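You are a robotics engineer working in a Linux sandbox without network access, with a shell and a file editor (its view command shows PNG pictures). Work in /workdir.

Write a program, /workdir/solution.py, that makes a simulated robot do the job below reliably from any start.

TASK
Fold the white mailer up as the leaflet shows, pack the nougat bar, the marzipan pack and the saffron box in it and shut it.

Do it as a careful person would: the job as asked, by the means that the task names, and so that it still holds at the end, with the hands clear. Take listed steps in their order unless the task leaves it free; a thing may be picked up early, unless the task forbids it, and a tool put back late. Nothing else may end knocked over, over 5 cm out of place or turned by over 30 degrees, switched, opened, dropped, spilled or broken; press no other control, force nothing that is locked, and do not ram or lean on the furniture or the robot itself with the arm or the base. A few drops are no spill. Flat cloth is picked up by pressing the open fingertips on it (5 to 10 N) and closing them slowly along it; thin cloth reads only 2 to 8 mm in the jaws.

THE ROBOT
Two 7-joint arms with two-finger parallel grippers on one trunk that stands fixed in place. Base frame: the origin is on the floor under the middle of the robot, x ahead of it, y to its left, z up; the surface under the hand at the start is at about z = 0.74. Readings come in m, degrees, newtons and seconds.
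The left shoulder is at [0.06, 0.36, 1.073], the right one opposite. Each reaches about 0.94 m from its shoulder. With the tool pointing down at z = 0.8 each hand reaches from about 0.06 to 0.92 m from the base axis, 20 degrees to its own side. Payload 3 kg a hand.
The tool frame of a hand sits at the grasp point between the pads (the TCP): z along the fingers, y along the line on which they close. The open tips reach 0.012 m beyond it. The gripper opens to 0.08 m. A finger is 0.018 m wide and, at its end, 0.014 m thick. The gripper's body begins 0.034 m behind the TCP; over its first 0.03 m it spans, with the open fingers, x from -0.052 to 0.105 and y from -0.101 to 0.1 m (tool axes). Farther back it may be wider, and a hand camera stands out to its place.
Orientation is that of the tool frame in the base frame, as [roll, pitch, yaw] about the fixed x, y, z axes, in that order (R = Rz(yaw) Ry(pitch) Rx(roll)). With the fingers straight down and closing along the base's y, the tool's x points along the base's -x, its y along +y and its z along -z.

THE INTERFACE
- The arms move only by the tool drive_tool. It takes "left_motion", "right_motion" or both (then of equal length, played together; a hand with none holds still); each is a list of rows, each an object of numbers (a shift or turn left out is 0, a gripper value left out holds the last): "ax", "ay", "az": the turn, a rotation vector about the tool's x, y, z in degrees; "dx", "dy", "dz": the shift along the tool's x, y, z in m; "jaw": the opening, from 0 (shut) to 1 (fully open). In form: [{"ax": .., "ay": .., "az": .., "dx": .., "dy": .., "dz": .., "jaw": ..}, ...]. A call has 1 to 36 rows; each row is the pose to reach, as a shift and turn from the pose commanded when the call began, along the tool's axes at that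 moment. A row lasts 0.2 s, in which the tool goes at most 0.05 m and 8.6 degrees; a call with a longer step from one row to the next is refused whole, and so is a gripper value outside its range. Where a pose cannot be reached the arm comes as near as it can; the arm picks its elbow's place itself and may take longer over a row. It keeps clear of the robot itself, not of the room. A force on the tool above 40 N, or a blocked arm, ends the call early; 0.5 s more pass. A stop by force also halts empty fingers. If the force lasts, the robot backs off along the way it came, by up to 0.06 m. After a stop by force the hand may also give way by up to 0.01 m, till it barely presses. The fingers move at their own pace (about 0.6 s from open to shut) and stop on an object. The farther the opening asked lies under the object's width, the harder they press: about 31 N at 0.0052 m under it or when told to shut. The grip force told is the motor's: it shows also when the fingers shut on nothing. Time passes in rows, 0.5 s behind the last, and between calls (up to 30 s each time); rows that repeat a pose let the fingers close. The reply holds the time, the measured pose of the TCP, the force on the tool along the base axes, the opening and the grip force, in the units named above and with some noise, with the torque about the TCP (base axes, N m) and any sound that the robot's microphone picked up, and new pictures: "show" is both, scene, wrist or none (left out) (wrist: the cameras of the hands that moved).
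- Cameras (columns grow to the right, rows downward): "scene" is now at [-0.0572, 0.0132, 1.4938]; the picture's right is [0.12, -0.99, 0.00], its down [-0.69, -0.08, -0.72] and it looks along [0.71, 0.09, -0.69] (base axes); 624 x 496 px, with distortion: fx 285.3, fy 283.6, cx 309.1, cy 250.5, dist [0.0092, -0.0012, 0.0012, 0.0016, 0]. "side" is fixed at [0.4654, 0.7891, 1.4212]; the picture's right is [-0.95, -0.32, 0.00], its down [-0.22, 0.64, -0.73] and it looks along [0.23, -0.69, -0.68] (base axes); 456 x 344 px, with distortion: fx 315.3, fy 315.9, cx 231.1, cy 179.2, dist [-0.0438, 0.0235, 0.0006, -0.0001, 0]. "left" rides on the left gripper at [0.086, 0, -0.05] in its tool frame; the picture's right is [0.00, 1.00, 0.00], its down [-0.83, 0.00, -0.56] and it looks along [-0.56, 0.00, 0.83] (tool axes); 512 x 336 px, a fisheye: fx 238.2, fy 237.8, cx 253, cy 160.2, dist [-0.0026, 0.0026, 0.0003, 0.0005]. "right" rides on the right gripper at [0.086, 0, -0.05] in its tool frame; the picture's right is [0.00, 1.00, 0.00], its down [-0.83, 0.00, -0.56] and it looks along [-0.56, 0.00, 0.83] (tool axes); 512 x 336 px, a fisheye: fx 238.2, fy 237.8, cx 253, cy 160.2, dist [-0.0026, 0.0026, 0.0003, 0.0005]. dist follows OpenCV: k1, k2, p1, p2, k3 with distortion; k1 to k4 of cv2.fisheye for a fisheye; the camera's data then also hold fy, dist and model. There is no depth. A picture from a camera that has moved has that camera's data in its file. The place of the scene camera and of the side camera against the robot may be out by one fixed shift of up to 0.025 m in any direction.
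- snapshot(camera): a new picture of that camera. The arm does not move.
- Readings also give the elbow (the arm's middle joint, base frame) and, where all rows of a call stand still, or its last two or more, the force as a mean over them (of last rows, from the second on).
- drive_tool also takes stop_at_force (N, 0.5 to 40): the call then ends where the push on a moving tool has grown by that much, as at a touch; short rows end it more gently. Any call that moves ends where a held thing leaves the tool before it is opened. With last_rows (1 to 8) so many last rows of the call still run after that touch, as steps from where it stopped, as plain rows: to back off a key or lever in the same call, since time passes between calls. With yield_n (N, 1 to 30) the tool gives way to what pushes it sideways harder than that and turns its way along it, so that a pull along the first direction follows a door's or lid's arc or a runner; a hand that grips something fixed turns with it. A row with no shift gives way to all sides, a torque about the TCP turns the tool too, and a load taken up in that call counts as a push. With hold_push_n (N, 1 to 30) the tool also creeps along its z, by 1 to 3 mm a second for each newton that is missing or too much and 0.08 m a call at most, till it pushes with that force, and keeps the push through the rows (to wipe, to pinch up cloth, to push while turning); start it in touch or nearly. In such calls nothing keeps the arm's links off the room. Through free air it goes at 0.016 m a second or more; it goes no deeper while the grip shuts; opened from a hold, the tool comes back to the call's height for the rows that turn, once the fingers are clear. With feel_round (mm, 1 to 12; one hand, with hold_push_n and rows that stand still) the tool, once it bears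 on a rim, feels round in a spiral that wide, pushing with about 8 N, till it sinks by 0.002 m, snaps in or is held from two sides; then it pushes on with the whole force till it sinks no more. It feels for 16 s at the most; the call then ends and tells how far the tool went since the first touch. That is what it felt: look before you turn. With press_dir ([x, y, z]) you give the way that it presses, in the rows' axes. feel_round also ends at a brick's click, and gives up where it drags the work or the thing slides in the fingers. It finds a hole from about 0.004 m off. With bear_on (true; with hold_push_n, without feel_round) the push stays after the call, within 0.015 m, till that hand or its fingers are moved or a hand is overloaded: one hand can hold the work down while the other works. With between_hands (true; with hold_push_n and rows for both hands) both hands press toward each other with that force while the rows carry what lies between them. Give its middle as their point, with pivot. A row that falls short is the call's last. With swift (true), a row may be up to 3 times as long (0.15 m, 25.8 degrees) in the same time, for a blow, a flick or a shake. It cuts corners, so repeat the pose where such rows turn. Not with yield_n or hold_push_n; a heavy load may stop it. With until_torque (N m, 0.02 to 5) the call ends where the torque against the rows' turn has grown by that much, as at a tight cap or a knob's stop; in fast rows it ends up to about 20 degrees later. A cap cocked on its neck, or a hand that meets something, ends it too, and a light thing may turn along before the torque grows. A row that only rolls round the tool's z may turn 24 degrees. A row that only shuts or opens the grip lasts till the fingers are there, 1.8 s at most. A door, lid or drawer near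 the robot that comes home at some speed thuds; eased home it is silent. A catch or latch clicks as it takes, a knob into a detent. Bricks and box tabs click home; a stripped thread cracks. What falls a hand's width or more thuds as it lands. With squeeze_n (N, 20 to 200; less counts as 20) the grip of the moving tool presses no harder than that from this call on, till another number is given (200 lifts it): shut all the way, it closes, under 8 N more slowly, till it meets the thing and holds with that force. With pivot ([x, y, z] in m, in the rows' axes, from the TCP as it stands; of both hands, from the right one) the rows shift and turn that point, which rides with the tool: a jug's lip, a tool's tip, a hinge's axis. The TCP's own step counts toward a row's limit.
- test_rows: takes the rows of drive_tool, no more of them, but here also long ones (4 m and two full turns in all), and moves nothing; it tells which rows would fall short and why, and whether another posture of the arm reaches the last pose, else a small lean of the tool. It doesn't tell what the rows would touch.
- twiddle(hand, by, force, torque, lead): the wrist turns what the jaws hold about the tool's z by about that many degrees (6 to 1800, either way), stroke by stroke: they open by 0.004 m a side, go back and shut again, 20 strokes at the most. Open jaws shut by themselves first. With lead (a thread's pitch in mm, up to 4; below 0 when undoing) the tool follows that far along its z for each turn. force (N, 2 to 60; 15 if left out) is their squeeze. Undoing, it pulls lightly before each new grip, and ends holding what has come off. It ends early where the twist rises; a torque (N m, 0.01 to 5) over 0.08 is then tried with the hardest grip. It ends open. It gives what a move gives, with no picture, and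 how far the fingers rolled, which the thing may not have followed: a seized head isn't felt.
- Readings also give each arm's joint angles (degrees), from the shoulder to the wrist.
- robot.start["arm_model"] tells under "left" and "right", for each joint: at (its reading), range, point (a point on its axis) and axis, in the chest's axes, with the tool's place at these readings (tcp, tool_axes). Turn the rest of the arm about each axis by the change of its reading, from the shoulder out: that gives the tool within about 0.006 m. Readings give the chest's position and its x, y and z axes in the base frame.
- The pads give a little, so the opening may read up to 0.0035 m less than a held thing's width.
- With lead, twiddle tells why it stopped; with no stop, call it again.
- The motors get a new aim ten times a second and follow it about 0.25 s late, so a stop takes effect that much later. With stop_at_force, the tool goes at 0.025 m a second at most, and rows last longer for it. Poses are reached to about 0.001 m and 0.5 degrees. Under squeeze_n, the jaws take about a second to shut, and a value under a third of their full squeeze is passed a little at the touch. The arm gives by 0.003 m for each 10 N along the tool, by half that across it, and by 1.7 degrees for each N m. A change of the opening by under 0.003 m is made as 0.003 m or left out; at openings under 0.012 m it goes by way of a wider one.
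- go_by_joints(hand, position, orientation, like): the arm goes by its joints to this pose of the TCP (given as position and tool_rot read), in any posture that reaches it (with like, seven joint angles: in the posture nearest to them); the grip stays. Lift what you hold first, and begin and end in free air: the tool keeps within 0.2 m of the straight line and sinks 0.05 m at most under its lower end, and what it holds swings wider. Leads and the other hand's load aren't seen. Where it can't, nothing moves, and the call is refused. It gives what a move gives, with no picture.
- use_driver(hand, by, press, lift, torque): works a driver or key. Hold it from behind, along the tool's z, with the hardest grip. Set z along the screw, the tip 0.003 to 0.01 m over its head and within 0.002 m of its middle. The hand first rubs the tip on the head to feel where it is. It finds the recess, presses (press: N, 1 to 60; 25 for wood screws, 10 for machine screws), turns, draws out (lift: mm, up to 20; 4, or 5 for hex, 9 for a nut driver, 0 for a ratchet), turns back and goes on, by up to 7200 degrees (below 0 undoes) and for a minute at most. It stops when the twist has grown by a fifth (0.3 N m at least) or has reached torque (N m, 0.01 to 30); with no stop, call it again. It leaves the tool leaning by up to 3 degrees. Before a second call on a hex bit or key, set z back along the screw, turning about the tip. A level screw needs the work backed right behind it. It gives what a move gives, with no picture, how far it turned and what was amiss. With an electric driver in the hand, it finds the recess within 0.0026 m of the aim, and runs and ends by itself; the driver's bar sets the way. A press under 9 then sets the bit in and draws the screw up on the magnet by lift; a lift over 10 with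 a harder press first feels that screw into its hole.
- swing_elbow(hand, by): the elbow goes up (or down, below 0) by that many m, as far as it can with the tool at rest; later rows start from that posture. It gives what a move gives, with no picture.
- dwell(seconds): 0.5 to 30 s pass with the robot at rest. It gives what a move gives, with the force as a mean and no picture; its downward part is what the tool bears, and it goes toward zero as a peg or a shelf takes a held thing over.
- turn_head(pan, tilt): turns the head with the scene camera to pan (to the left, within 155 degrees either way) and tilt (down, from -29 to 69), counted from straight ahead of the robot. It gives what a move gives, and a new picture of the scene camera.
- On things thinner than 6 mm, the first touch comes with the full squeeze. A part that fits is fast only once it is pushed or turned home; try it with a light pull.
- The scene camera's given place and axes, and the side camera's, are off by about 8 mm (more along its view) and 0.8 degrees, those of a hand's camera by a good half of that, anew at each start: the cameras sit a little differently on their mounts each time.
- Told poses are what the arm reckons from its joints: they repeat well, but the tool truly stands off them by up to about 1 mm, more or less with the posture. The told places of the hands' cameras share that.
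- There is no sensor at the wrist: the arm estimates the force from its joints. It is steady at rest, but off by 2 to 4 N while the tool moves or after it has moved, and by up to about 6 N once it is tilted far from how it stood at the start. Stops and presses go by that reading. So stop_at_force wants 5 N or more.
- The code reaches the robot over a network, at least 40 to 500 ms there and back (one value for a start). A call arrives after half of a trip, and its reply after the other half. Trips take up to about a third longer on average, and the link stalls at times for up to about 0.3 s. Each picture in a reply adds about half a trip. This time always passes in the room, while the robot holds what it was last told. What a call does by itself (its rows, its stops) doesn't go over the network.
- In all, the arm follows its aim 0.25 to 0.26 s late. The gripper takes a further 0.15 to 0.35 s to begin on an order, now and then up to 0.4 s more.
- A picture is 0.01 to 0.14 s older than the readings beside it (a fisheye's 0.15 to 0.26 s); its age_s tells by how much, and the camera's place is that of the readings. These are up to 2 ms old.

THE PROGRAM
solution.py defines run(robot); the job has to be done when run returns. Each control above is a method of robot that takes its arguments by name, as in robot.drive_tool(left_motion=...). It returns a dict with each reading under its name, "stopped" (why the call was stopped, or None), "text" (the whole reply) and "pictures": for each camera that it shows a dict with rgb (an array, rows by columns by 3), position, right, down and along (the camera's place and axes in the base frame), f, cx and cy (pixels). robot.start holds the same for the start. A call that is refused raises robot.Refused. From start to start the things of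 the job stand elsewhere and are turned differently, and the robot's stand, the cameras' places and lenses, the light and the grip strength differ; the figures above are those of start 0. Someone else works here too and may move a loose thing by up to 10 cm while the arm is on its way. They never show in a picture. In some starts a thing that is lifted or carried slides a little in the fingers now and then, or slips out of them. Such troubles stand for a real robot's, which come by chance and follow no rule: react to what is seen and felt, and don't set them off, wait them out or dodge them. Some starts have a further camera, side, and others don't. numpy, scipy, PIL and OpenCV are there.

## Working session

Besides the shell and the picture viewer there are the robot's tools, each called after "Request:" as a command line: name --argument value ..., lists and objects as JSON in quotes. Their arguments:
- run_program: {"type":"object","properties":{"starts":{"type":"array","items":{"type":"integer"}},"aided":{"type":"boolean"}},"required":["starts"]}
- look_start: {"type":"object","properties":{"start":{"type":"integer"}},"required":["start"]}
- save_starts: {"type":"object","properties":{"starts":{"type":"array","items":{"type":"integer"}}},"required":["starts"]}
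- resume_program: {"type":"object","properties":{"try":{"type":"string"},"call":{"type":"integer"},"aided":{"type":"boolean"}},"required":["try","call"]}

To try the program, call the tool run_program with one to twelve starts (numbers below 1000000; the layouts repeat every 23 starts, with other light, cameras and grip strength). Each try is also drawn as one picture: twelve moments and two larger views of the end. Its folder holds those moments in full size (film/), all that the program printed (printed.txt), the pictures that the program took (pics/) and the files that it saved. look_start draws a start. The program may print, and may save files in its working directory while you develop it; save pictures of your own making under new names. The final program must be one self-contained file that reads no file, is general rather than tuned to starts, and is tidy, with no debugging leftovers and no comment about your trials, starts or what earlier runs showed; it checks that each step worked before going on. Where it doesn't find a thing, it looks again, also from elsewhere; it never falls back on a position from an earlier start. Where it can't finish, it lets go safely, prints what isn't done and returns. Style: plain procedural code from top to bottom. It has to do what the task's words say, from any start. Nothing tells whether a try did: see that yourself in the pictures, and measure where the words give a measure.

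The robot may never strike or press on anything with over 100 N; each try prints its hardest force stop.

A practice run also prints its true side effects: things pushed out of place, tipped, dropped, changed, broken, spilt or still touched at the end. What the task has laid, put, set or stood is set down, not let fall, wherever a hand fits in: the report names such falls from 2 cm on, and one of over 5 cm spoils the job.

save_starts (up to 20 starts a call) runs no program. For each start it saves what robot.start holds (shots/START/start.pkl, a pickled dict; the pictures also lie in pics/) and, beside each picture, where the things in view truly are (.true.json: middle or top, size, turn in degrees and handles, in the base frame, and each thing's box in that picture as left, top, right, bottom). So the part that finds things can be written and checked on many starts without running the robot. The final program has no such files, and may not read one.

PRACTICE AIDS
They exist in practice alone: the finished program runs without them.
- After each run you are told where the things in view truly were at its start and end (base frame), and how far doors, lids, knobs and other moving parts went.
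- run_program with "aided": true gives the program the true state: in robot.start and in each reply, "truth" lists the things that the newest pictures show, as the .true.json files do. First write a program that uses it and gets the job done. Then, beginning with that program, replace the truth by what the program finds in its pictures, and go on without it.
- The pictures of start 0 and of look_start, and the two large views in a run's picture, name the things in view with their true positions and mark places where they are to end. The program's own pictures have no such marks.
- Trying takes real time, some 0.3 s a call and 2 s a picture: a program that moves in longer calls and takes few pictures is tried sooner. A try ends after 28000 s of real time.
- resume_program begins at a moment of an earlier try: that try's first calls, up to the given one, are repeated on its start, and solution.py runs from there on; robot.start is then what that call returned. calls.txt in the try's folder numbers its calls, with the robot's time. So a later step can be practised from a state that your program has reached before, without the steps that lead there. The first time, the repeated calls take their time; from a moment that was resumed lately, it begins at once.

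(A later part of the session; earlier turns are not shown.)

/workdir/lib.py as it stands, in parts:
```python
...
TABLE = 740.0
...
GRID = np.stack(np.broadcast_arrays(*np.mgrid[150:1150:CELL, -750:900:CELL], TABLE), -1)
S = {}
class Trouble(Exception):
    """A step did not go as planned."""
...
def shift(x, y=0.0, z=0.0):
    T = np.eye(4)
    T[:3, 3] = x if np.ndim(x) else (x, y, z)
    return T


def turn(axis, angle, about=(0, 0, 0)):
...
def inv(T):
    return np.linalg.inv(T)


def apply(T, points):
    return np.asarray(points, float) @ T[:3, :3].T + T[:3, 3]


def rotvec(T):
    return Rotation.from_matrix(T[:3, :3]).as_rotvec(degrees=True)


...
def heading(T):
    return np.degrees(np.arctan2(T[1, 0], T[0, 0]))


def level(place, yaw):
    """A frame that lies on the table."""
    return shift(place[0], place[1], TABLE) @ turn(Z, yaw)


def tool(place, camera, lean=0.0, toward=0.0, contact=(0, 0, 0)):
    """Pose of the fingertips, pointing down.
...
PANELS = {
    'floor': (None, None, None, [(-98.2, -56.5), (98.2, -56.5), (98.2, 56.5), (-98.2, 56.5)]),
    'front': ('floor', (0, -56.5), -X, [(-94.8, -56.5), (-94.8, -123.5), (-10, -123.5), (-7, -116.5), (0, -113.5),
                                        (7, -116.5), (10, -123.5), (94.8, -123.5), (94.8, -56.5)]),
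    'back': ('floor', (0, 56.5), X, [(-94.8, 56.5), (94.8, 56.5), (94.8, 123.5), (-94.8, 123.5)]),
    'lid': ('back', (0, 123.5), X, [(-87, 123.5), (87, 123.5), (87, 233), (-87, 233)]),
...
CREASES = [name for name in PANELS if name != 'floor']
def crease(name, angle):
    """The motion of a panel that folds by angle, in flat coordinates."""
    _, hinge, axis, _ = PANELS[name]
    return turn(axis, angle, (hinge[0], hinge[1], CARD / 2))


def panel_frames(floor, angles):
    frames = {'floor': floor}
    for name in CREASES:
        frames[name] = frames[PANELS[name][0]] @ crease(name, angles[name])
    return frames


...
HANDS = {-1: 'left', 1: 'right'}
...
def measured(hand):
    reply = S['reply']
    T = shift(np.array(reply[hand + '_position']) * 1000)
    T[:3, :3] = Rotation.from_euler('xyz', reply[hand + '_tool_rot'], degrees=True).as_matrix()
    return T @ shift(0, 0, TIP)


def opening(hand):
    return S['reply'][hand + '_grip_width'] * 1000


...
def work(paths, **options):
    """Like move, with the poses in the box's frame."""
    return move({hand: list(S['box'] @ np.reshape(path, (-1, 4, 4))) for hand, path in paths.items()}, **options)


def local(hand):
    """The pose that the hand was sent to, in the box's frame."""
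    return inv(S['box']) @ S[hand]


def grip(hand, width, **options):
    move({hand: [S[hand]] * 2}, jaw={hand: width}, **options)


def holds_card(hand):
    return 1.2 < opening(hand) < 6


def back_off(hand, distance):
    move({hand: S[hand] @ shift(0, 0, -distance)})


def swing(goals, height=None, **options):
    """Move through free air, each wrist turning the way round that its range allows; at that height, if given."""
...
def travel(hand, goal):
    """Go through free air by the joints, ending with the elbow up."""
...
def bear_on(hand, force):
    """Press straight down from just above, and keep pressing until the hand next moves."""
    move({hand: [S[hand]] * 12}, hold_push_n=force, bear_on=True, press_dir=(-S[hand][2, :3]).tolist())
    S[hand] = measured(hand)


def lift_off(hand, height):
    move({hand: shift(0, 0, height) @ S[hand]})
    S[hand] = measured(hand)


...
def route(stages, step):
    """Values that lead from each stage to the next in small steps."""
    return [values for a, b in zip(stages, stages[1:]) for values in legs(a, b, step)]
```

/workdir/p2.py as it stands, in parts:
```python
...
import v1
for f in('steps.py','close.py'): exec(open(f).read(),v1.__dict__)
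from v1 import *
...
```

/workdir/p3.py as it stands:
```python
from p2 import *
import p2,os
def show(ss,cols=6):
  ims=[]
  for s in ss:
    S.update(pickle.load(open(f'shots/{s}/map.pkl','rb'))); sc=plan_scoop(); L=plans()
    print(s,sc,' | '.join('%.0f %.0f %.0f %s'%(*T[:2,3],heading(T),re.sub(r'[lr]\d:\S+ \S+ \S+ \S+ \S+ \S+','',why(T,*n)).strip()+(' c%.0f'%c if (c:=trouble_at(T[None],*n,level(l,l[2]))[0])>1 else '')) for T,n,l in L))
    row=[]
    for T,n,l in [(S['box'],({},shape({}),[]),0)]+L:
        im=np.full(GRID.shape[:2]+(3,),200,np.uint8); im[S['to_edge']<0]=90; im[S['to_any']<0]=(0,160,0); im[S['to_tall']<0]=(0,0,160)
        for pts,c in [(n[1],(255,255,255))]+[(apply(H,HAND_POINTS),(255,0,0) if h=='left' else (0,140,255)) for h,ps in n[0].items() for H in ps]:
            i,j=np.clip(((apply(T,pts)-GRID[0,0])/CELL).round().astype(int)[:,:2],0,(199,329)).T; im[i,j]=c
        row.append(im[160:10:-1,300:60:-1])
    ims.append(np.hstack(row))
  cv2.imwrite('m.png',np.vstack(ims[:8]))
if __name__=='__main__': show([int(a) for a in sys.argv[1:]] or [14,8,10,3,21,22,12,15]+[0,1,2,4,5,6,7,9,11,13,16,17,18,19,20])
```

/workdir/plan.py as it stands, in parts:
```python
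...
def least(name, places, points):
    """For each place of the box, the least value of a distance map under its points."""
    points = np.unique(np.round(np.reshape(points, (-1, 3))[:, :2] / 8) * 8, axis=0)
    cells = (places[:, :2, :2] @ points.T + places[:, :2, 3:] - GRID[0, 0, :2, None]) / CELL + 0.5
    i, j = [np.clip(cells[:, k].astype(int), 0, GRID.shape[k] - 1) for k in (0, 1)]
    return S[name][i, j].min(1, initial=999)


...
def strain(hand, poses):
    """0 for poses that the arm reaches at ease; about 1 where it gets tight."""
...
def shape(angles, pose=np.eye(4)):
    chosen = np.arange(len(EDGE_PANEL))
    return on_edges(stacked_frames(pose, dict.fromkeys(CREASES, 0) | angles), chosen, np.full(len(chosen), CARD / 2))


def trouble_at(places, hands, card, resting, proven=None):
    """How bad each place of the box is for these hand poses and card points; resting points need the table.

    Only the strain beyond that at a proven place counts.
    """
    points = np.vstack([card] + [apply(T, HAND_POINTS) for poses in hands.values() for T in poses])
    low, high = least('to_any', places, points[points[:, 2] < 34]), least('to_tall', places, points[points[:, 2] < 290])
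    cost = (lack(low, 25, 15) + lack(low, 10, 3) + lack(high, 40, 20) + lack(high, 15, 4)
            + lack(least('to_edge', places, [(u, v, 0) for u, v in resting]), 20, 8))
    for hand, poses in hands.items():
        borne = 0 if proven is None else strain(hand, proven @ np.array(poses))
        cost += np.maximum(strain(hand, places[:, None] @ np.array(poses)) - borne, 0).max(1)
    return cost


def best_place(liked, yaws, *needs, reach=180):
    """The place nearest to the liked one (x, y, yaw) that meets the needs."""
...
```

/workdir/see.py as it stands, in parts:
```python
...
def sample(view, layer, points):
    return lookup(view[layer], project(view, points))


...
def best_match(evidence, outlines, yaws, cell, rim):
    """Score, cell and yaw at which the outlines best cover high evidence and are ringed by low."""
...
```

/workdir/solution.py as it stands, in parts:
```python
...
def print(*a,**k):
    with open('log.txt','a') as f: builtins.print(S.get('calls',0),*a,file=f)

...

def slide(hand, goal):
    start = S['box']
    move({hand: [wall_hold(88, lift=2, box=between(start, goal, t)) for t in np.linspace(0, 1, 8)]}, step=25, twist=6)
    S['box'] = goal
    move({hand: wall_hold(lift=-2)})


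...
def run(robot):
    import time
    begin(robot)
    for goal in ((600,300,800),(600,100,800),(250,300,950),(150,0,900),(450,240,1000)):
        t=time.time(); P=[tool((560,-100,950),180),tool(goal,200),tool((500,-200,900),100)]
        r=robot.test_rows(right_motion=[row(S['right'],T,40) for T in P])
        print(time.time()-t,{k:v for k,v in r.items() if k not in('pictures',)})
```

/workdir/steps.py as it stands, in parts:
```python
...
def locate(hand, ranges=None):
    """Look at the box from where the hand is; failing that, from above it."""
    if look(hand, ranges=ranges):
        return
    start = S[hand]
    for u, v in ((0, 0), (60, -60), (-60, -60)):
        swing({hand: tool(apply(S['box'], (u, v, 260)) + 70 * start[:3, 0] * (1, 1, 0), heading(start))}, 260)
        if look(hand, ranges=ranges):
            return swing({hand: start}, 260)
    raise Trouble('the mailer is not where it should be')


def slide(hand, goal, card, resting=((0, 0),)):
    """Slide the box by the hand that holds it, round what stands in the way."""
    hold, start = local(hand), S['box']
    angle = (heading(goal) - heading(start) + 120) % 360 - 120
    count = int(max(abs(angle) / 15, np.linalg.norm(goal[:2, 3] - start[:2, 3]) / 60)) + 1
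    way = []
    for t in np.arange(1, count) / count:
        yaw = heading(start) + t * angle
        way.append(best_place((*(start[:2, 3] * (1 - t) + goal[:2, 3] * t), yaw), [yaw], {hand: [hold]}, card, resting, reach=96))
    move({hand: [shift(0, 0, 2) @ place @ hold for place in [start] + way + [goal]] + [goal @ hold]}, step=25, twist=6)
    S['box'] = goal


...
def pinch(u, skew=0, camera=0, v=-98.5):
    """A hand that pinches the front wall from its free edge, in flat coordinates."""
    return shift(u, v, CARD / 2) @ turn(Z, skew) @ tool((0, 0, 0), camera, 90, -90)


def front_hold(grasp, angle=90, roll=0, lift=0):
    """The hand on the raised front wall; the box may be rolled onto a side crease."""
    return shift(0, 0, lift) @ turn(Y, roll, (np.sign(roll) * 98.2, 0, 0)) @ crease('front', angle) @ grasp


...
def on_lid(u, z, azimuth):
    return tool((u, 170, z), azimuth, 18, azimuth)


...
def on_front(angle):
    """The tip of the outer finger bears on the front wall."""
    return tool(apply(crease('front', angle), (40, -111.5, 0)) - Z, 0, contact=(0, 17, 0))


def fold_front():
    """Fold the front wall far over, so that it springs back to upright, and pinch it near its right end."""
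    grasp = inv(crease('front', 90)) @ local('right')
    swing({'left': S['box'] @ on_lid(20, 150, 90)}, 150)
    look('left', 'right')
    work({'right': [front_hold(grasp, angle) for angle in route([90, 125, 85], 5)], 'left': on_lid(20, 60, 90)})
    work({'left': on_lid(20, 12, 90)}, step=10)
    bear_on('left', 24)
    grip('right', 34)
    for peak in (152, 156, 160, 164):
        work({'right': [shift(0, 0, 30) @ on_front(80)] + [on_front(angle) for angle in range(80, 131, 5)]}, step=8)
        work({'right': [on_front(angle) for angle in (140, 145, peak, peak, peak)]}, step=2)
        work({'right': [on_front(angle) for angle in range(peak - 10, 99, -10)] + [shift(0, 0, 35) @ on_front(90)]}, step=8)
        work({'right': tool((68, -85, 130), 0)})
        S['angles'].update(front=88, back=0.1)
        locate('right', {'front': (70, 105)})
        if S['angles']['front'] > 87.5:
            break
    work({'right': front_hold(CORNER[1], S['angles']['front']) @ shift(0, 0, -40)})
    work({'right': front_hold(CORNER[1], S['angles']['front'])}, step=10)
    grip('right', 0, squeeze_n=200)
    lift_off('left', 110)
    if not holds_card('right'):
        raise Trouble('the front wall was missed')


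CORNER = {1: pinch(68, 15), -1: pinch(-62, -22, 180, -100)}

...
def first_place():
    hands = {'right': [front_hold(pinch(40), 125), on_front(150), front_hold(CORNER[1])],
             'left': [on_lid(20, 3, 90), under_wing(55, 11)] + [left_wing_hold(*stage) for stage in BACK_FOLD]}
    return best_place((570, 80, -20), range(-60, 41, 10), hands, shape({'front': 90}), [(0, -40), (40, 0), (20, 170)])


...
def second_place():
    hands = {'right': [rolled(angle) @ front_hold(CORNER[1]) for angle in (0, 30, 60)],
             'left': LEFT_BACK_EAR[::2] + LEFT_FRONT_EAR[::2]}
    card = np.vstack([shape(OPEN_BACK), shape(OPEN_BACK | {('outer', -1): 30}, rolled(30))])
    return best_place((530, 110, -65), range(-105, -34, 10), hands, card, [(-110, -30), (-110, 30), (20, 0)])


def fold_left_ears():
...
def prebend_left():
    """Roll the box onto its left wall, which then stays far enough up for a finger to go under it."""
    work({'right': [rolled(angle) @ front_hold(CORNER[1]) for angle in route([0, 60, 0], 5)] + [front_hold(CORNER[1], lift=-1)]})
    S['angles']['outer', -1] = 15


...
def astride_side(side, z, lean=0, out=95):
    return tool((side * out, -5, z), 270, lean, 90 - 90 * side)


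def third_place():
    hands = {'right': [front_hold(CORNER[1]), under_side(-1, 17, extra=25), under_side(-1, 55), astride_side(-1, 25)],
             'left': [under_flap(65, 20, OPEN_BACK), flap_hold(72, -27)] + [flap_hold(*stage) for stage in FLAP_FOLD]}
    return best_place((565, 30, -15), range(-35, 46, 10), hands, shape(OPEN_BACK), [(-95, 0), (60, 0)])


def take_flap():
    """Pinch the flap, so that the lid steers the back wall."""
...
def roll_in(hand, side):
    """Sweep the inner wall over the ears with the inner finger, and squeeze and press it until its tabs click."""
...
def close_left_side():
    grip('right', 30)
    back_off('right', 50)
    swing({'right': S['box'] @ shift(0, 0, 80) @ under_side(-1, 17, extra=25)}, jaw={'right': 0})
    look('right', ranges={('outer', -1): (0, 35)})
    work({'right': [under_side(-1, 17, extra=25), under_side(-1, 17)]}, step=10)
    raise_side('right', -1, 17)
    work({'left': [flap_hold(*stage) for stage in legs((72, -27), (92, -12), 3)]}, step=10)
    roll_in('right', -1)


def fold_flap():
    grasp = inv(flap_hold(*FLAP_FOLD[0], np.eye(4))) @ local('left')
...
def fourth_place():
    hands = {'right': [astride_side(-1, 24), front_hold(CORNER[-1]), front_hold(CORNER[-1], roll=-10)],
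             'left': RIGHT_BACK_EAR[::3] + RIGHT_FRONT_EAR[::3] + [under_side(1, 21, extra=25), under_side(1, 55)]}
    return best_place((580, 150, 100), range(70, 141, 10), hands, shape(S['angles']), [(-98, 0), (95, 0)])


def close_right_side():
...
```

```bash
cd /workdir && python3 - <<'E'
s=open('steps.py').read()
a=s.index("def fold_front():"); b=s.index("CORNER = {")
s=s[:a]+'''def fold_front():
    """Press the front wall far over, so that it springs back to upright, and pinch it near its right end."""
    swing({'left': S['box'] @ on_lid(20, 150, 90)}, 150)
    look('left', 'right')
    work({'left': on_lid(20, 40, 90)})
    work({'left': on_lid(20, 12, 90)}, step=10)
    bear_on('left', 24)
    grip('right', 34)
    for peak in (152, 156, 160, 164):
        work({'right': [on_front(angle) for angle in range(80, 131, 5)]}, step=8)
        work({'right': [on_front(angle) for angle in (140, 145, peak, peak, peak)]}, step=2)
        work({'right': [on_front(angle) for angle in range(peak - 10, 79, -10)] + [shift(0, 0, 35) @ on_front(80)]}, step=8)
        work({'right': tool((68, -90, 130), 0)})
        S['angles'].update(front=88, back=0.1)
        locate('right', {'front': (70, 105)})
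        if S['angles']['front'] > 87.5:
            break
        work({'right': shift(0, 0, 35) @ on_front(80)})
    work({'right': front_hold(CORNER[1], S['angles']['front']) @ shift(0, 0, -40)})
    work({'right': front_hold(CORNER[1], S['angles']['front'])}, step=10)
    grip('right', 0, squeeze_n=200)
    lift_off('left', 110)
    if not holds_card('right'):
        raise Trouble('the front wall was missed')


'''+s[b:]
s=s.replace("[front_hold(pinch(40), 125), on_front(150), front_hold(CORNER[1])]","[on_front(150), front_hold(CORNER[1])]")
s=s.replace('''    roll_in('right', -1)
''','''    roll_in('right', -1)
    S['angles'].update(front=87, back=90, lid=-13)
    look('right', 'left')
''')
s=s.replace('''    start = S[hand]
    for u, v in''','''    start = S[hand]
    for u, v in''')
s=s.replace("def slide(hand, goal, card, resting=((0, 0),)):","def slide(hand, goal):").replace("{hand: [hold]}, card, resting, reach=96))","{hand: [hold]},\n                              shape(S['angles']), [(0, 0)], reach=96))")
open('steps.py','w').write(s)
s=open('plan.py').read()
s=s.replace('''    low, high = least('to_any', places, points[points[:, 2] < 34]), least('to_tall', places, points[points[:, 2] < 290])
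''','''    low = least('to_any', places, points[points[:, 2] < 34])
    high = np.min([least('to_tall', places, points[(points[:, 2] > z) & (points[:, 2] < z + 100)]) + 0.2 * max(z, 0)
                   for z in (-10, 90, 190)], axis=0)
''')
open('plan.py','w').write(s)
E
cat > close.py <<'E'


# ---------------------------------------------------------------- packing

# name: length, width, height; then how it is laid in: the tips' place, the camera's side, the lean and its direction
GOODS = {'marzipan pack': ((100, 50, 18), ((-33, 3, 20), 270, 11, 45)),
         'saffron box': ((60, 42, 17), ((38, 3, 20), 270, 11, 135)),
         'nougat bar': ((120, 45, 17), ((0, 7, 36), 0, 12, -90))}


def find_good(view, name, near, reach):
    """The frame on top of a good, searched for in the level plane through near; None if it is not there."""
    length, width, height = GOODS[name][0]
    corners = np.array([(-1, -1), (1, -1), (1, 1), (-1, 1)]) * (length / 2, width / 2)
    yaws = range(0, 180, 6)
    for cell, reach in ((2.5, reach + 80), (1, 90)):
        grid = near + np.stack(np.broadcast_arrays(*np.mgrid[-reach:reach:cell, -reach:reach:cell], 0), -1)
        tint, light = sample(view, 'tint', grid), sample(view, 'light', grid)
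        filled = np.nan_to_num(light, nan=np.nanmedian(view['light']))
        lit = filled - ndimage.gaussian_filter(filled, 40 / cell)
        cream = (np.linalg.norm(tint - (-0.16, -0.22), axis=-1) < 0.1) & (lit > 0.08)
        red, purple = (tint[..., 0] > 0.12) & (tint[..., 1] < 0.02) & (tint[..., 1] > -0.35), tint[..., 1] < -0.47
        evidence = {'marzipan pack': red * (lit > -0.9) + 0.6 * cream - purple, 'nougat bar': 1.0 * cream - red - purple,
                    'saffron box': purple * (lit > -0.9) + 0.6 * cream}[name]
        score, index, yaw = best_match(evidence, [corners], yaws, cell, 8)
        near, yaws = grid[index], np.arange(yaw - 6, yaw + 6.1, 1.5)
    S['score'] = score
    return shift(near) @ turn(Z, yaw) if score > 0.42 else None


def on_tray(place):
    return least('to_any', level(place, 0)[None], [(0, 0, 0)])[0] < 0


def good_grasp(top, name):
    """The easier of the two ways round to grasp a good across its width, 4 mm above its underside."""
    poses = [tool((*top[:2, 3], TABLE + 4 + 6 * on_tray(top[:2, 3])), heading(top) + half) for half in (0, 180)]
    return min(poses, key=lambda T: strain('right', T) + abs(heading(T) % 360 - 210) / 200)


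def search_good(name):
    """Look for a good over the tray, then over the rest of the table."""
    middle = S['tray'].mean(0) if len(S['tray']) else GRID[90, 110]
    for x, y in (middle[:2], middle[:2] - (100, 0), (middle[:2] + S['box'][:2, 3]) / 2, S['box'][:2, 3]):
        swing({'right': tool((np.clip(x - 50, 400, 680), y, TABLE + 220), 180)}, 200)
        top = find_good(picture('right'), name, np.array([x, y, TABLE + 6 + GOODS[name][0][2]]), 220)
        if top is not None:
            return top
    raise Trouble('the %s was not found' % name)


def pick(name):
    """Grasp a good and lift it a little; False if it is not in the hand then."""
    _, width, height = GOODS[name][0]
    grasp = good_grasp(search_good(name), name)
    for _ in range(4):
        swing({'right': shift(0, 0, 100) @ grasp}, 100, jaw={'right': width + 18})
        top = find_good(picture('right'), name, grasp[:3, 3] + (height - 4) * Z, 60)
        if top is None:
            return False
        before, grasp = grasp, good_grasp(top, name)
        if np.linalg.norm(grasp[:3, 3] - before[:3, 3]) < 12:
            break
    swing({'right': shift(0, 0, 24) @ grasp})
    if not move({'right': grasp}, stop_at_force=7):
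        grip('right', 0, squeeze_n=20)
        if abs(opening('right') - width) < 5:
            move({'right': shift(0, 0, 30) @ grasp}, step=20)
            return abs(opening('right') - width) < 5
        grip('right', width + 18)
    lift_off('right', 100)
    return False


def lay_in(name):
    """Bring the held good into the box and let it go there; False if it was lost on the way."""
    (_, width, height), (place, camera, lean, toward) = GOODS[name]
    goal = tool(place, camera, lean, toward)
    swing({'right': S['box'] @ tool((*place[:2], 100), camera)}, 100, step=25, twist=6)
    if abs(opening('right') - width) > 5:
        return False
    work({'right': shift(0, 0, 62) @ goal})
    work({'right': goal}, stop_at_force=7)
    grip('right', width + 7)
    work({'right': [shift(0, 0, 70) @ goal, tool((*place[:2], 150), camera)]})
    return True


def pack():
    for name in GOODS:
        for _ in range(5):
            if pick(name):
                if lay_in(name):
                    break
        else:
            raise Trouble('the %s could not be packed' % name)
        locate('right')


# ---------------------------------------------------------------- shutting

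def wing_hold(side, lid, wing):
    return (crease('back', 89) @ crease('lid', lid) @ crease(('wing', side), wing)
            @ shift(114 * side, 180, 1.5) @ tool((0, 0, 0), 38 * side - 90, 90, 90 - 52 * side))


def astride_wing(side, lid, out, behind=0, skew=25, up=77):
    """One finger lies behind the lid, the other holds the wing square to it."""
    T = turn(X, -0.45 * (lid + 10)) @ turn(Y, side * skew) @ tool((0, 0, 0), side * 40 - 90, 90, 90 - side * 50)
    ahead = np.sign(T[2, 1])
    front, rear = [apply(T, [(x, ahead * k * (20 + y), -z) for x in (-9, 9) for y in (0, 14) for z in (0, 18)])
                   for k in (1, -1)]
    place = (side * (88.5 + out - (side * front[:, 0]).min()), 123.5 + up - front[:, 1].mean(), -behind - rear[:, 2].max())
    return crease('back', 89) @ crease('lid', lid) @ shift(np.array(place)) @ T


def last_place():
    hands = {hand: [wing_hold(side, -34, 0) @ shift(0, 0, -60), wing_hold(side, 50, 0), wing_hold(side, -25, 105),
                    astride_wing(side, -8, 80, 6, 0), astride_wing(side, 50, 0)] for side, hand in HANDS.items()}
    hands['left'].append(astride_side(1, 24))
    return best_place((570, 100, -90), range(-130, -49, 10), hands, shape(S['angles']), [(-80, -25), (80, -25), (0, 40)])


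def both_jaws(width):
    return dict.fromkeys(HANDS.values(), width)


def fold_wings():
    """Pinch both wings, bend the lid forward and back with them, and fold each in turn."""
    swing({hand: S['box'] @ shift(0, 0, 60) @ wing_hold(side, -34, 0) @ shift(0, 0, -70) for side, hand in HANDS.items()},
          200, jaw=both_jaws(80))
    look('left', 'right')
    work({hand: [wing_hold(side, -34, 0) @ shift(0, 0, -60), wing_hold(side, -34, 0)] for side, hand in HANDS.items()}, step=15)
    move({hand: [S[hand]] * 2 for hand in HANDS.values()}, jaw=both_jaws(0), squeeze_n=200)
    if not (holds_card('left') and holds_card('right')):
        raise Trouble('a wing was missed')
    stages = route([(-34, 0, 0), (50, 0, 0), (-25, 0, 0), (-25, 0, 105), (-25, 0, 35), (-25, 105, 35), (-8, 48, 48)], 5)
    work({hand: [wing_hold(side, stage[0], stage[1 + (side > 0)]) for stage in stages] for side, hand in HANDS.items()},
         step=15, twist=5)
    move({hand: [S[hand]] * 2 for hand in HANDS.values()}, jaw=both_jaws(40))
    move({hand: S[hand] @ shift(0, 0, -70) for hand in HANDS.values()})
    S['angles'].update({'lid': -5, 'flap': 51, ('wing', -1): 48, ('wing', 1): 48})
    look('left', 'right')


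def crush_flap():
    """Fold the flap flat against the upright lid between the fingers, so that it stays square."""
    upright = crease('back', 89) @ crease('lid', -5)

    def on_flap(flap):
        return tool(apply(upright @ crease('flap', flap), (0, 277, 0)) + 28 * Y, 0)

    def astride(width):
        return tool(apply(upright, (0, 200, 0)) + (4 - width / 2) * Y, 0)

    start = local('right')
    move({'left': S['left'] @ shift(0, 0, -45), 'right': shift(0, 0, 60) @ S['right']}, jaw={'right': 56})
    work({'right': shift(0, 0, 40) @ on_flap(50)})
    work({'right': [on_flap(flap) for flap in range(50, 131, 10)]}, step=6)
    for width in (44, 34, 24, 56):
        work({'right': [astride(width)] * 2}, jaw={'right': width})
    work({'right': shift(0, 0, 100) @ astride(56)}, step=15)
    work({'right': [shift(0, 0, 60) @ start, start]})
    S['angles'].update(lid=0.1, flap=85)


def tuck_wings():
    """Squeeze the wings square and tip the lid forward until they are inside the side walls."""
    def both(points, **options):
        work({hand: [astride_wing(side, *point) for point in points] for side, hand in HANDS.items()}, **options)

    both([(-7, 80, 6, 0)], jaw=both_jaws(40))
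    look('left', 'right')
    start = min(S['angles']['lid'] - 2, -7)
    both([(start, 80, 6, 0), (start, 45, 6, 0)], step=15)
    both([(start, 20, 6, 0), (start, -1, 4, 0)], step=3)
    both([(start, -1, 4, 12), (start, -1, 3, 25)], twist=3)
    both([(lid, -1, 0, 25, 77 - 0.12 * lid) for lid in range(5, 51, 5)], step=4)
    both([(50, 4, 0, 25, 71)], step=2)
    leave_wing(1)
    S['angles'].update({'lid': 44, ('wing', -1): 88, ('wing', 1): 88})


def leave_wing(side):
    work({HANDS[side]: [astride_wing(side, 50, 30, 4, 25, 73), shift(0, 0, 40) @ astride_wing(side, 50, 70, 4, 25, 75)]}, step=15)


def tuck_flap():
    """With one finger on the lid and one on the flap, steer the flap in behind the front wall."""
    def on_flap(flap, lid=46):
        front = apply(crease('back', 90) @ crease('lid', 46) @ crease('flap', flap), (12, 268, 0))
        return turn(X, lid - 46, (0, 56.5, 68.5)) @ tool(front, 0, 5, 270, (0, 21, 0))

    def behind_edge(lid):
        return tool(apply(crease('back', 90) @ crease('lid', lid), (12, 192, 0)) - 30 * Y, 0)

    move({'right': shift(0, 0, 30) @ S['right']}, jaw={'right': 42})
    work({'right': shift(0, 0, 40) @ on_flap(75)})
    look('right')
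    work({'right': [on_flap(flap) for flap in (75, 85, 95)]}, step=5)
    leave_wing(-1)
    back_off('left', 60)
    work({'right': [on_flap(flap) for flap in (102, 109, 114, 119)]}, step=3)
    work({'right': [on_flap(119, lid) for lid in (50, 55, 60, 64, 67)]}, step=4)
    work({'right': behind_edge(69)}, jaw={'right': 60}, twist=5)
    work({'right': [behind_edge(lid) for lid in (75, 80, 85)]}, step=2)
    move({'right': S['right'] @ shift(0, 0, -40)}, step=10)


def press_lid():
    work({'right': tool((0, -35, 120), 0)}, jaw={'right': 0})
    work({'right': tool((0, -35, 66), 0)}, step=2.5)
    work({'right': tool((0, -35, 160), 0)}, step=10)
    S['angles'].update(lid=90, flap=90)
    work({'right': tool((40, -70, 200), 300)})
    locate('right', {'lid': (45, 93)})
E
cat > job.py <<'E'


# ---------------------------------------------------------------- the job

def set_front():
    slide('right', first_place())
    fold_front()


def set_left_ears():
    slide('right', second_place())
    fold_left_ears()
    prebend_left()


def set_left_side():
    slide('right', third_place())
    take_flap()
    close_left_side()
    fold_flap()


def set_right_side():
    slide('right', fourth_place())
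    close_right_side()


def turn_to_pack():
    slide('left', last_place())
    grip('left', 30)
    back_off('left', 110)
    locate('left')
    move({'left': shift(0, 80, 40) @ S['left']})
    travel('left', tool((540, S['box'][1, 3] + 300, TABLE + 270), 130))


STEPS = [survey, take_blank, set_front, fold_back, set_left_ears, set_left_side, set_right_side, turn_to_pack, pack,
         fold_wings, crush_flap, tuck_wings, tuck_flap, press_lid]


def setup(robot):
    S.update(robot=robot, reply=robot.start, wood={}, mounts={}, angles=dict.fromkeys(CREASES, 0.0))
    S.update({hand: measured(hand) for hand in HANDS.values()})
E
cat > dev.py <<'E'

# ---------------------------------------------------------------- development aids
import pickle,builtins,traceback,inspect,time
np.set_printoptions(precision=1,suppress=True,linewidth=200)
TN={'white mailer':'floor','front wall':'front','back wall':'back','lid':'lid','tuck flap':'flap'}
for sd,w in HANDS.items():
    for a,b in(('front ear','front ear'),('back ear','back ear'),('outer wall','outer'),('wall top','top'),('inner wall','inner'),('lid wing','wing')): TN[w+' '+a]=(b,sd)
MID={'floor':(0,0),'front':(0,-89.8),'back':(0,90.2),'lid':(0,178.4),'flap':(0,263),'front ear':(120,-88.6),'back ear':(120,88.6),'outer':(132,0),'top':(168.9,0),'inner':(205.2,0),'wing':(111.9,178.2)}
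def ab(n): return {'front':'FW','back':'BW','lid':'L','flap':'TF','floor':'B'}[n] if isinstance(n,str) else 'lr'[n[1]>0]+''.join(w[0] for w in n[0].split()).upper()
D=dict(calls=0,things={},tangles={n:0. for n in CREASES},tfloor=None,fresh=[],help=True,verbose=(),n=0)
I=lambda v:np.round(v).astype(int)
def truth(cams=''):
    for c in cams.split(): S['robot'].snapshot(camera=c)
    seen={}
    for t in D['fresh']:
        n=t['name'].replace('white mailer ','')
        if n in TN: seen[TN[n]]=t
        else: D['things'][n]=t
    A=D['tangles']
    for n,t in seen.items():
        if n!='floor': A[n]=t['now']
    ok=lambda n:n=='floor' or (n in seen and ok(PANELS[n][0]))
    F=panel_frames(np.eye(4),A); P=[];Q=[]
    for n,t in seen.items():
        if ok(n):
            m=MID[n] if isinstance(n,str) else (MID[n[0]][0]*n[1],MID[n[0]][1])
            P.append(apply(F[n],(m[0],m[1],1.5))); Q.append(np.array(t['centre'])*1000)
    D['tok']=len(P)>=3
    if len(P)>=3:
        P,Q=np.array(P),np.array(Q); R=Rotation.align_vectors(Q-Q.mean(0),P-P.mean(0))[0].as_matrix()
        T=np.eye(4); T[:3,:3]=R; T[:3,3]=Q.mean(0)-R@P.mean(0); D['tfloor']=T
    D['seen']=seen
    return D['tfloor'],dict(A)
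def flat(T): return level(T[:3,3],heading(T))
def log(*a):
    with open('log.txt','a') as f: builtins.print(D['calls'],*a,file=f)
def hands(): return ' '.join('%s%s F%s w%.0f'%(h[0],I((inv(S['box'])@measured(h))[:3,3]),I(S['box'][:3,:3].T@S['reply'][h+'_ft_force']),opening(h)) for h in HANDS.values())
def st(tag,cams='scene'):
    T,A=truth(cams); E=inv(S['box'])@T
    log(tag,hands(),'box',I(E[:3,3]),I(rotvec(E)),'|',' '.join('%s=%.0f'%(ab(n),A[n]) for n in CREASES if n in D['seen'] and abs(A[n])>1.5 and not (n not in('front','lid','flap',('wing',1),('wing',-1)) and abs(A[n]-90)<3)))
class Counter:
    def __init__(s,r): s.r=r; s.start=r.start; s.Refused=r.Refused
    def __getattr__(s,n):
        f=getattr(s.r,n)
        def g(*a,**k):
            D['calls']+=1; r=f(*a,**k)
            if n!='snapshot': D['fresh']=[]
            else: D['fresh']+=r.get('truth') or []
            if n!='snapshot':
                who=[f.function for f in inspect.stack(0)[1:8] if f.function not in('move','work','g','both','dmove')]
                S['reply']=r; extra=[l for l in r['text'].split('\n') if l.startswith('heard')]
                with open('moves.txt','a') as o: builtins.print(D['calls'],'/'.join(who[:2]),hands() if 'box' in S else '',*[I(r[h+'_joint angles']) for h in HANDS.values()],r['stopped'] or '',*extra,file=o)
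            return r
        return g
_move=move
def dmove(*a,**k):
    r=_move(*a,**k)
    if any(f.function in D['verbose'] for f in inspect.stack(0)[1:6]): st('  .','scene right')
    return r
move=dmove
_picture=picture
def picture(camera,data=None):
    v=_picture(camera,data); D.setdefault('views',[]).append(dict(camera=camera,data={k:v[k] for k in('position','right','down','along','f','fy','cx','cy','dist','model') if k in v},png=cv2.imencode('.png',v['rgb'])[1],opening=opening(camera) if camera in HANDS.values() else 0)); return v
def dump(tag,**k):
    D['n']+=1; pickle.dump(dict(views=D['views'],wood=S['wood'],mounts=S['mounts'],tfloor=D['tfloor'],tangles=dict(D['tangles']),seen=list(D['seen']),things=dict(D['things']),hands={h:(measured(h),opening(h)) for h in HANDS.values()},**k),open('look_%02d_%s.pkl'%(D['n'],tag),'wb')); D['views']=[]
_look=look
def look(*hs,ranges=None):
    D['views']=[]; box,angles=S['box'],dict(S['angles']); who=[f.function for f in inspect.stack(0)[1:4] if f.function!='locate'][0]
    t=time.process_time(); ok=_look(*hs,ranges=ranges); t=time.process_time()-t
    if not D['fresh']: log('look',who,ok); return ok
    T,A=truth('scene'); dump(who,box=box,angles=angles,ranges=ranges); E=inv(flat(T))@S['box']; P=inv(flat(T))@box
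    fit=sum(a for a,b in S['shown'].values()),sum(b for a,b in S['shown'].values())
    log(who,'ok' if ok else 'FAIL','%d/%d'%fit,'was',I(P[:2,3]),'%.0f'%heading(P),'err',E[:2,3],'%.1f'%heading(E),('tilt %s'%I(rotvec(inv(flat(T))@T)[:2]) if T[2,2]<0.9998 else ''),'' if D['tok'] else 'STALE',
        ' '.join('%s=%.0f%s'%(ab(n),A[n],'(%+.0f)'%(S['angles'][n]-A[n]) if abs(S['angles'][n]-A[n])>2.5 else '') for n in CREASES if n in D['seen'] and (abs(S['angles'][n]-A[n])>2.5 or n in (ranges or{}) or (n in('front','lid') and abs(A[n])>2))),'t%.1f'%t if t>3 else '')
    if D['help'] and D['tok'] and (not ok or np.linalg.norm(E[:2,3])>4 or abs(heading(E))>2.5 or any(abs(S['angles'][n]-A[n])>8 for n in ranges or{} if n in D['seen'])):
        log('   HELPED'); S['box']=flat(T); S['angles']=dict(S['angles'])|{n:A[n] for n in D['seen'] if n!='floor' and (angles[n] or n in (ranges or{}))}; return True
    return ok
_find=find_good
def find_good(view,name,near,reach):
    T=_find(view,name,near,reach)
    if D['fresh']:
        truth(); t=D['things'].get(name); D['views']=D['views'][-1:]; dump(name[:4],name=name,near=near,reach=reach)
        if t: G=level(np.array(t['centre'])*1000,t['yaw']); log('good',name,'%.2f'%S['score'],I(np.array(t['centre'])*1000),None if T is None else ((inv(G)@T)[:2,3],round((heading(T)-t['yaw']+90)%180-90)))
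    return T
_slide=slide
def slide(hand,goal): log('slide',I(goal[:2,3]),round(heading(goal))); _slide(hand,goal)
_plan=plan_scoop
def plan_scoop(): r=_plan(); log('plan',r); return r
_map=map_table
def map_table(views):
    _map(views)
    if D['fresh']:
        T,A=truth(); dump('survey',box=S['box']); E=inv(flat(T))@S['box']; log('survey',I(T[:2,3]),round(heading(T)),'err',E[:2,3],'%.1f'%heading(E),*[np.r_[M[:3,3],rotvec(M)] for M in S['mounts'].values()])
def mark(name): pickle.dump(dict(S={k:v for k,v in S.items() if k not in('robot','reply')},D={k:v for k,v in D.items() if k in('calls','things','tangles','tfloor','n')}),open('mark_%s.pkl'%name,'wb'))
def play(robot,first=None,last=None,**options):
    D.update(options); names=[f.__name__ for f in STEPS]
    if first:
        import zlib; M=pickle.loads(zlib.decompress(SAVED)); S.update(M['S']); D.update(M['D']); S.update(robot=Counter(robot),reply=robot.start)
    else: setup(Counter(robot))
    try:
        for f in STEPS[names.index(first) if first else 0:names.index(last)+1 if last else None]:
            if f is not STEPS[0]: mark(f.__name__)
            f()
        log('END')
    except (Trouble,robot.Refused) as e: log('TROUBLE in',f.__name__,str(e)[:300])
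    except Exception: log('BUG',traceback.format_exc()[-900:])
    if robot.start.get('truth'): st('end','scene left right')
E
cat > mk <<'E'
#!/usr/bin/env python3
# mk "play args" [RUN step]
import sys,glob,pickle,ast,zlib
a=sys.argv[1:]; s=''.join(open('/workdir/'+f).read() for f in('lib.py','see.py','plan.py','steps.py','close.py','job.py','dev.py'))
args=a[0] if a else ''
if len(a)>2:
    f=glob.glob('/workdir/runs/%s*/mark_%s.pkl'%(a[1],a[2]))[0]; b=open(f,'rb').read()
    s+='\nSAVED=%r\n'%zlib.compress(b); print(f.split('/')[3],'call',pickle.loads(b)['D']['calls']); args='%r,'%a[2]+args
s+='def run(robot): play(robot,%s)\n'%args if args else 'def run(robot): play(robot)\n'
ast.parse(s); open('/workdir/solution.py','w').write(s)
E
./mk "last='fold_back',verbose=('scoop','fold_front')"; python3 -m pyflakes solution.py 2>&1 | head; python3 p3.py 14 8 3 12 | cut -c1-200
```

```text
python3.13: No module named pyflakes
14 (0, -40, 90) 510 152 -30  | 554 206 -55 tall30 | 517 126 5 tall25 c1 | 568 174 100 tall14 | 462 184 -90 any15 tall-5 c8
8 (0, -40, 90) 546 188 -20  | 506 194 -95 any15 c1 | 553 126 -5 tall-5 | 580 234 100  | 534 184 -80 tall5 c1
3 (0, 70, 90) 570 128 -20  | 578 194 -55  | 565 126 -15  | 604 174 100  | 534 208 -80 
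12 (0, -70, 90) 570 140 -20  | 566 254 -55  | 565 102 -5  | 616 186 100  | 594 148 -90 
```

Request:
run_program --starts '[25]' --aided true

```text
start 25: the program ran to its end; ended at 34 s after 29 calls; force stops 0; side effects: parcel front is still touched; parcel lid is still touched; picture: runs/085_start25/film.png
truly, at the start (base frame, m): white mailer middle [0.589, 0.194, 0.741], turned -89.0 degrees; nougat bar middle [0.673, -0.262, 0.754], turned -85.0 degrees; white mailer inside top [0.593, 0.194, 0.743], turned -89.0 degrees; marzipan pack middle [0.588, -0.269, 0.755], turned -85.0 degrees; saffron box middle [0.503, -0.277, 0.754], turned -85.0 degrees; white mailer front wall middle [0.5, 0.192, 0.741], turned to 0.0 degrees (shut 90.0, open 0.0); white mailer left front ear middle [0.498, 0.313, 0.741], turned to -0.0 degrees (shut 90.0, open 0.0); white mailer left outer wall middle [0.587, 0.326, 0.741], turned to -0.0 degrees (shut 90.0, open 0.0); white mailer left wall top middle [0.586, 0.363, 0.741], turned to 0.0 degrees (shut 90.0, open 0.0); white mailer back wall middle [0.68, 0.196, 0.741], turned to -0.0 degrees (shut 90.0, open 0.0); white mailer right front ear middle [0.503, 0.072, 0.741], turned to -0.0 degrees (shut 90.0, open 0.0); white mailer left back ear middle [0.676, 0.316, 0.741], turned to 0.0 degrees (shut 90.0, open 0.0); white mailer right outer wall middle [0.592, 0.062, 0.741], turned to -0.0 degrees (shut 90.0, open 0.0); white mailer left inner wall middle [0.585, 0.399, 0.741], turned to 0.0 degrees (shut 90.0, open 0.0); white mailer right back ear middle [0.681, 0.076, 0.741], turned to 0.0 degrees (shut 90.0, open 0.0); white mailer right wall top middle [0.593, 0.026, 0.741], turned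 to 0.0 degrees (shut 90.0, open 0.0)
truly, at the end (base frame, m): white mailer middle [0.6, 0.195, 0.768], turned -89.0 degrees; nougat bar middle [0.673, -0.262, 0.754], turned -85.0 degrees; white mailer inside top [0.604, 0.195, 0.768], turned -89.0 degrees; marzipan pack middle [0.588, -0.269, 0.755], turned -85.0 degrees; saffron box middle [0.503, -0.277, 0.754], turned -85.0 degrees; white mailer lid middle [0.772, 0.199, 0.741], turned to 1.6 degrees (shut 90.0, open 0.0); white mailer right front ear middle [0.526, 0.073, 0.813], turned to 0.0 degrees (shut 90.0, open 0.0); white mailer right lid wing middle [0.775, 0.087, 0.742], turned to 0.1 degrees (shut 90.0, open 0.0); white mailer front wall middle [0.523, 0.193, 0.814], turned to 11.4 degrees (shut 90.0, open 0.0); white mailer back wall middle [0.684, 0.197, 0.742], turned to 24.7 degrees (shut 90.0, open 0.0); white mailer tuck flap middle [0.857, 0.201, 0.742], turned to 0.0 degrees (shut 90.0, open 0.0); white mailer right back ear middle [0.685, 0.077, 0.742], turned to 0.0 degrees (shut 90.0, open 0.0); white mailer right outer wall middle [0.603, 0.063, 0.768], turned to 0.0 degrees (shut 90.0, open 0.0); white mailer right wall top middle [0.603, 0.026, 0.768], turned to -0.0 degrees (shut 90.0, open 0.0); white mailer left lid wing middle [0.77, 0.31, 0.742], turned to 0.0 degrees (shut 90.0, open 0.0); white mailer right inner wall middle [0.604, -0.01, 0.768], turned to -0.0 degrees (shut 90.0, open 0.0)
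truly, parts that move: white mailer front wall turns from 90 (shut) to 0 (open) degrees: 0 at the start, 0 to 11.4 on the way, 11.4 at the end; white mailer left front ear turns from 90 (shut) to 0 (open) degrees: -0 at the start, -0 to -0 on the way, -0 at the end; white mailer left outer wall turns from 90 (shut) to 0 (open) degrees: -0 at the start, -0 to -0 on the way, -0 at the end; white mailer left wall top turns from 90 (shut) to 0 (open) degrees: 0 at the start, 0 to 0 on the way, 0 at the end; white mailer back wall turns from 90 (shut) to 0 (open) degrees: -0 at the start, -0 to 24.7 on the way, 24.7 at the end; white mailer right front ear turns from 90 (shut) to 0 (open) degrees: -0 at the start, -0 to -0 on the way, 0 at the end; white mailer left back ear turns from 90 (shut) to 0 (open) degrees: 0 at the start, 0 to 0 on the way, 0 at the end; white mailer right outer wall turns from 90 (shut) to 0 (open) degrees: -0 at the start, -0 to -0 on the way, 0 at the end
```

```bash
cd /workdir && cat runs/085_start25/log.txt | cut -c1-220; tail -8 runs/085_start25/moves.txt | cut -c1-220
```

```text
9 survey [590 194] -89 err [-0.1 -0.6] -0.0 [ 1.2  0.8  0.7  0.3 -0.1  0.3] [ 3.1  0.3  1.6 -0.4 -0.  -0.2]
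9 plan (0, 70, 140)
13 take_blank ok 318/330 was [ 0 -1] -0 err [ 0.5 -1. ] -0.1    
16   . l[ 40 171  40] F[3 0 2] w0 r[  70 -103   13] F[0 1 0] w60 box [0 1 0] [0 0 0] | 
19   . l[ 39 171  12] F[2 1 0] w0 r[ 70 -91   2] F[ 0 -1  3] w60 box [-1  2  0] [0 0 0] | 
22   . l[ 40 172   6] F[ 0 -5 17] w0 r[ 70 -92   2] F[0 1 2] w60 box [0 3 0] [0 0 0] | 
25   . l[ 40 172   6] F[ 1 -1 16] w0 r[ 70 -90   2] F[ 2 -7  8] w60 box [0 3 0] [0 0 0] | 
26 TROUBLE in take_blank right hand out of reach, approached as far as the arm can: row 34 (row 34: the arm would meet the other arm; short by 0.005 m and 0.0 degrees)
29 end l[ 40 174   6] F[ 2  3 16] w0 r[ 69 -62  95] F[ 2 -9  3] w61 box [-1 11 27] [-26   0   0] | FW=11 BW=25 L=2
4 swing/survey  [ 10   1 -18 123  18  58 -99] [ 11   4   8 120  16  50 -71] 
7 swing/survey  [  12    9  -10  112    2   60 -164] [  12   20   16   96   -6   64 -136] 
10 swing/take_blank l[  0 170 170] F[ 3 -1  3] w0 r[  70 -104  132] F[0 1 0] w60 [  13   46   -6   71   21   74 -128] [ 40  29   9 108 -10  42 -36] 
14 scoop/take_blank l[ 40 171  40] F[3 0 2] w0 r[  70 -103   13] F[0 1 0] w60 [  16   59   -6   67   24   64 -128] [ 43  43   6 105 -12  31 -34] 
17 scoop/take_blank l[ 39 171  12] F[2 1 0] w0 r[ 70 -91   2] F[ 0 -1  3] w60 [  16   62   -5   65   24   62 -129] [ 42  45   6 102 -12  31 -35] 
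20 bear_on/scoop l[ 40 172   6] F[ 0 -5 17] w0 r[ 70 -92   2] F[0 1 2] w60 [  15   63   -5   65   23   62 -129] [ 42  45   6 103 -12  31 -35] 
23 scoop/take_blank l[ 40 172   6] F[ 1 -1 16] w0 r[ 70 -90   2] F[ 2 -7  8] w60 [  15   63   -5   65   23   62 -129] [ 42  46   6 102 -11  32 -36] 
26 scoop/take_blank l[ 40 174   6] F[ 2  3 16] w0 r[ 69 -62  95] F[ 2 -9  3] w61 [  15   64   -5   64   23   62 -129] [ 39  38   8 100 -10  42 -39] 
```

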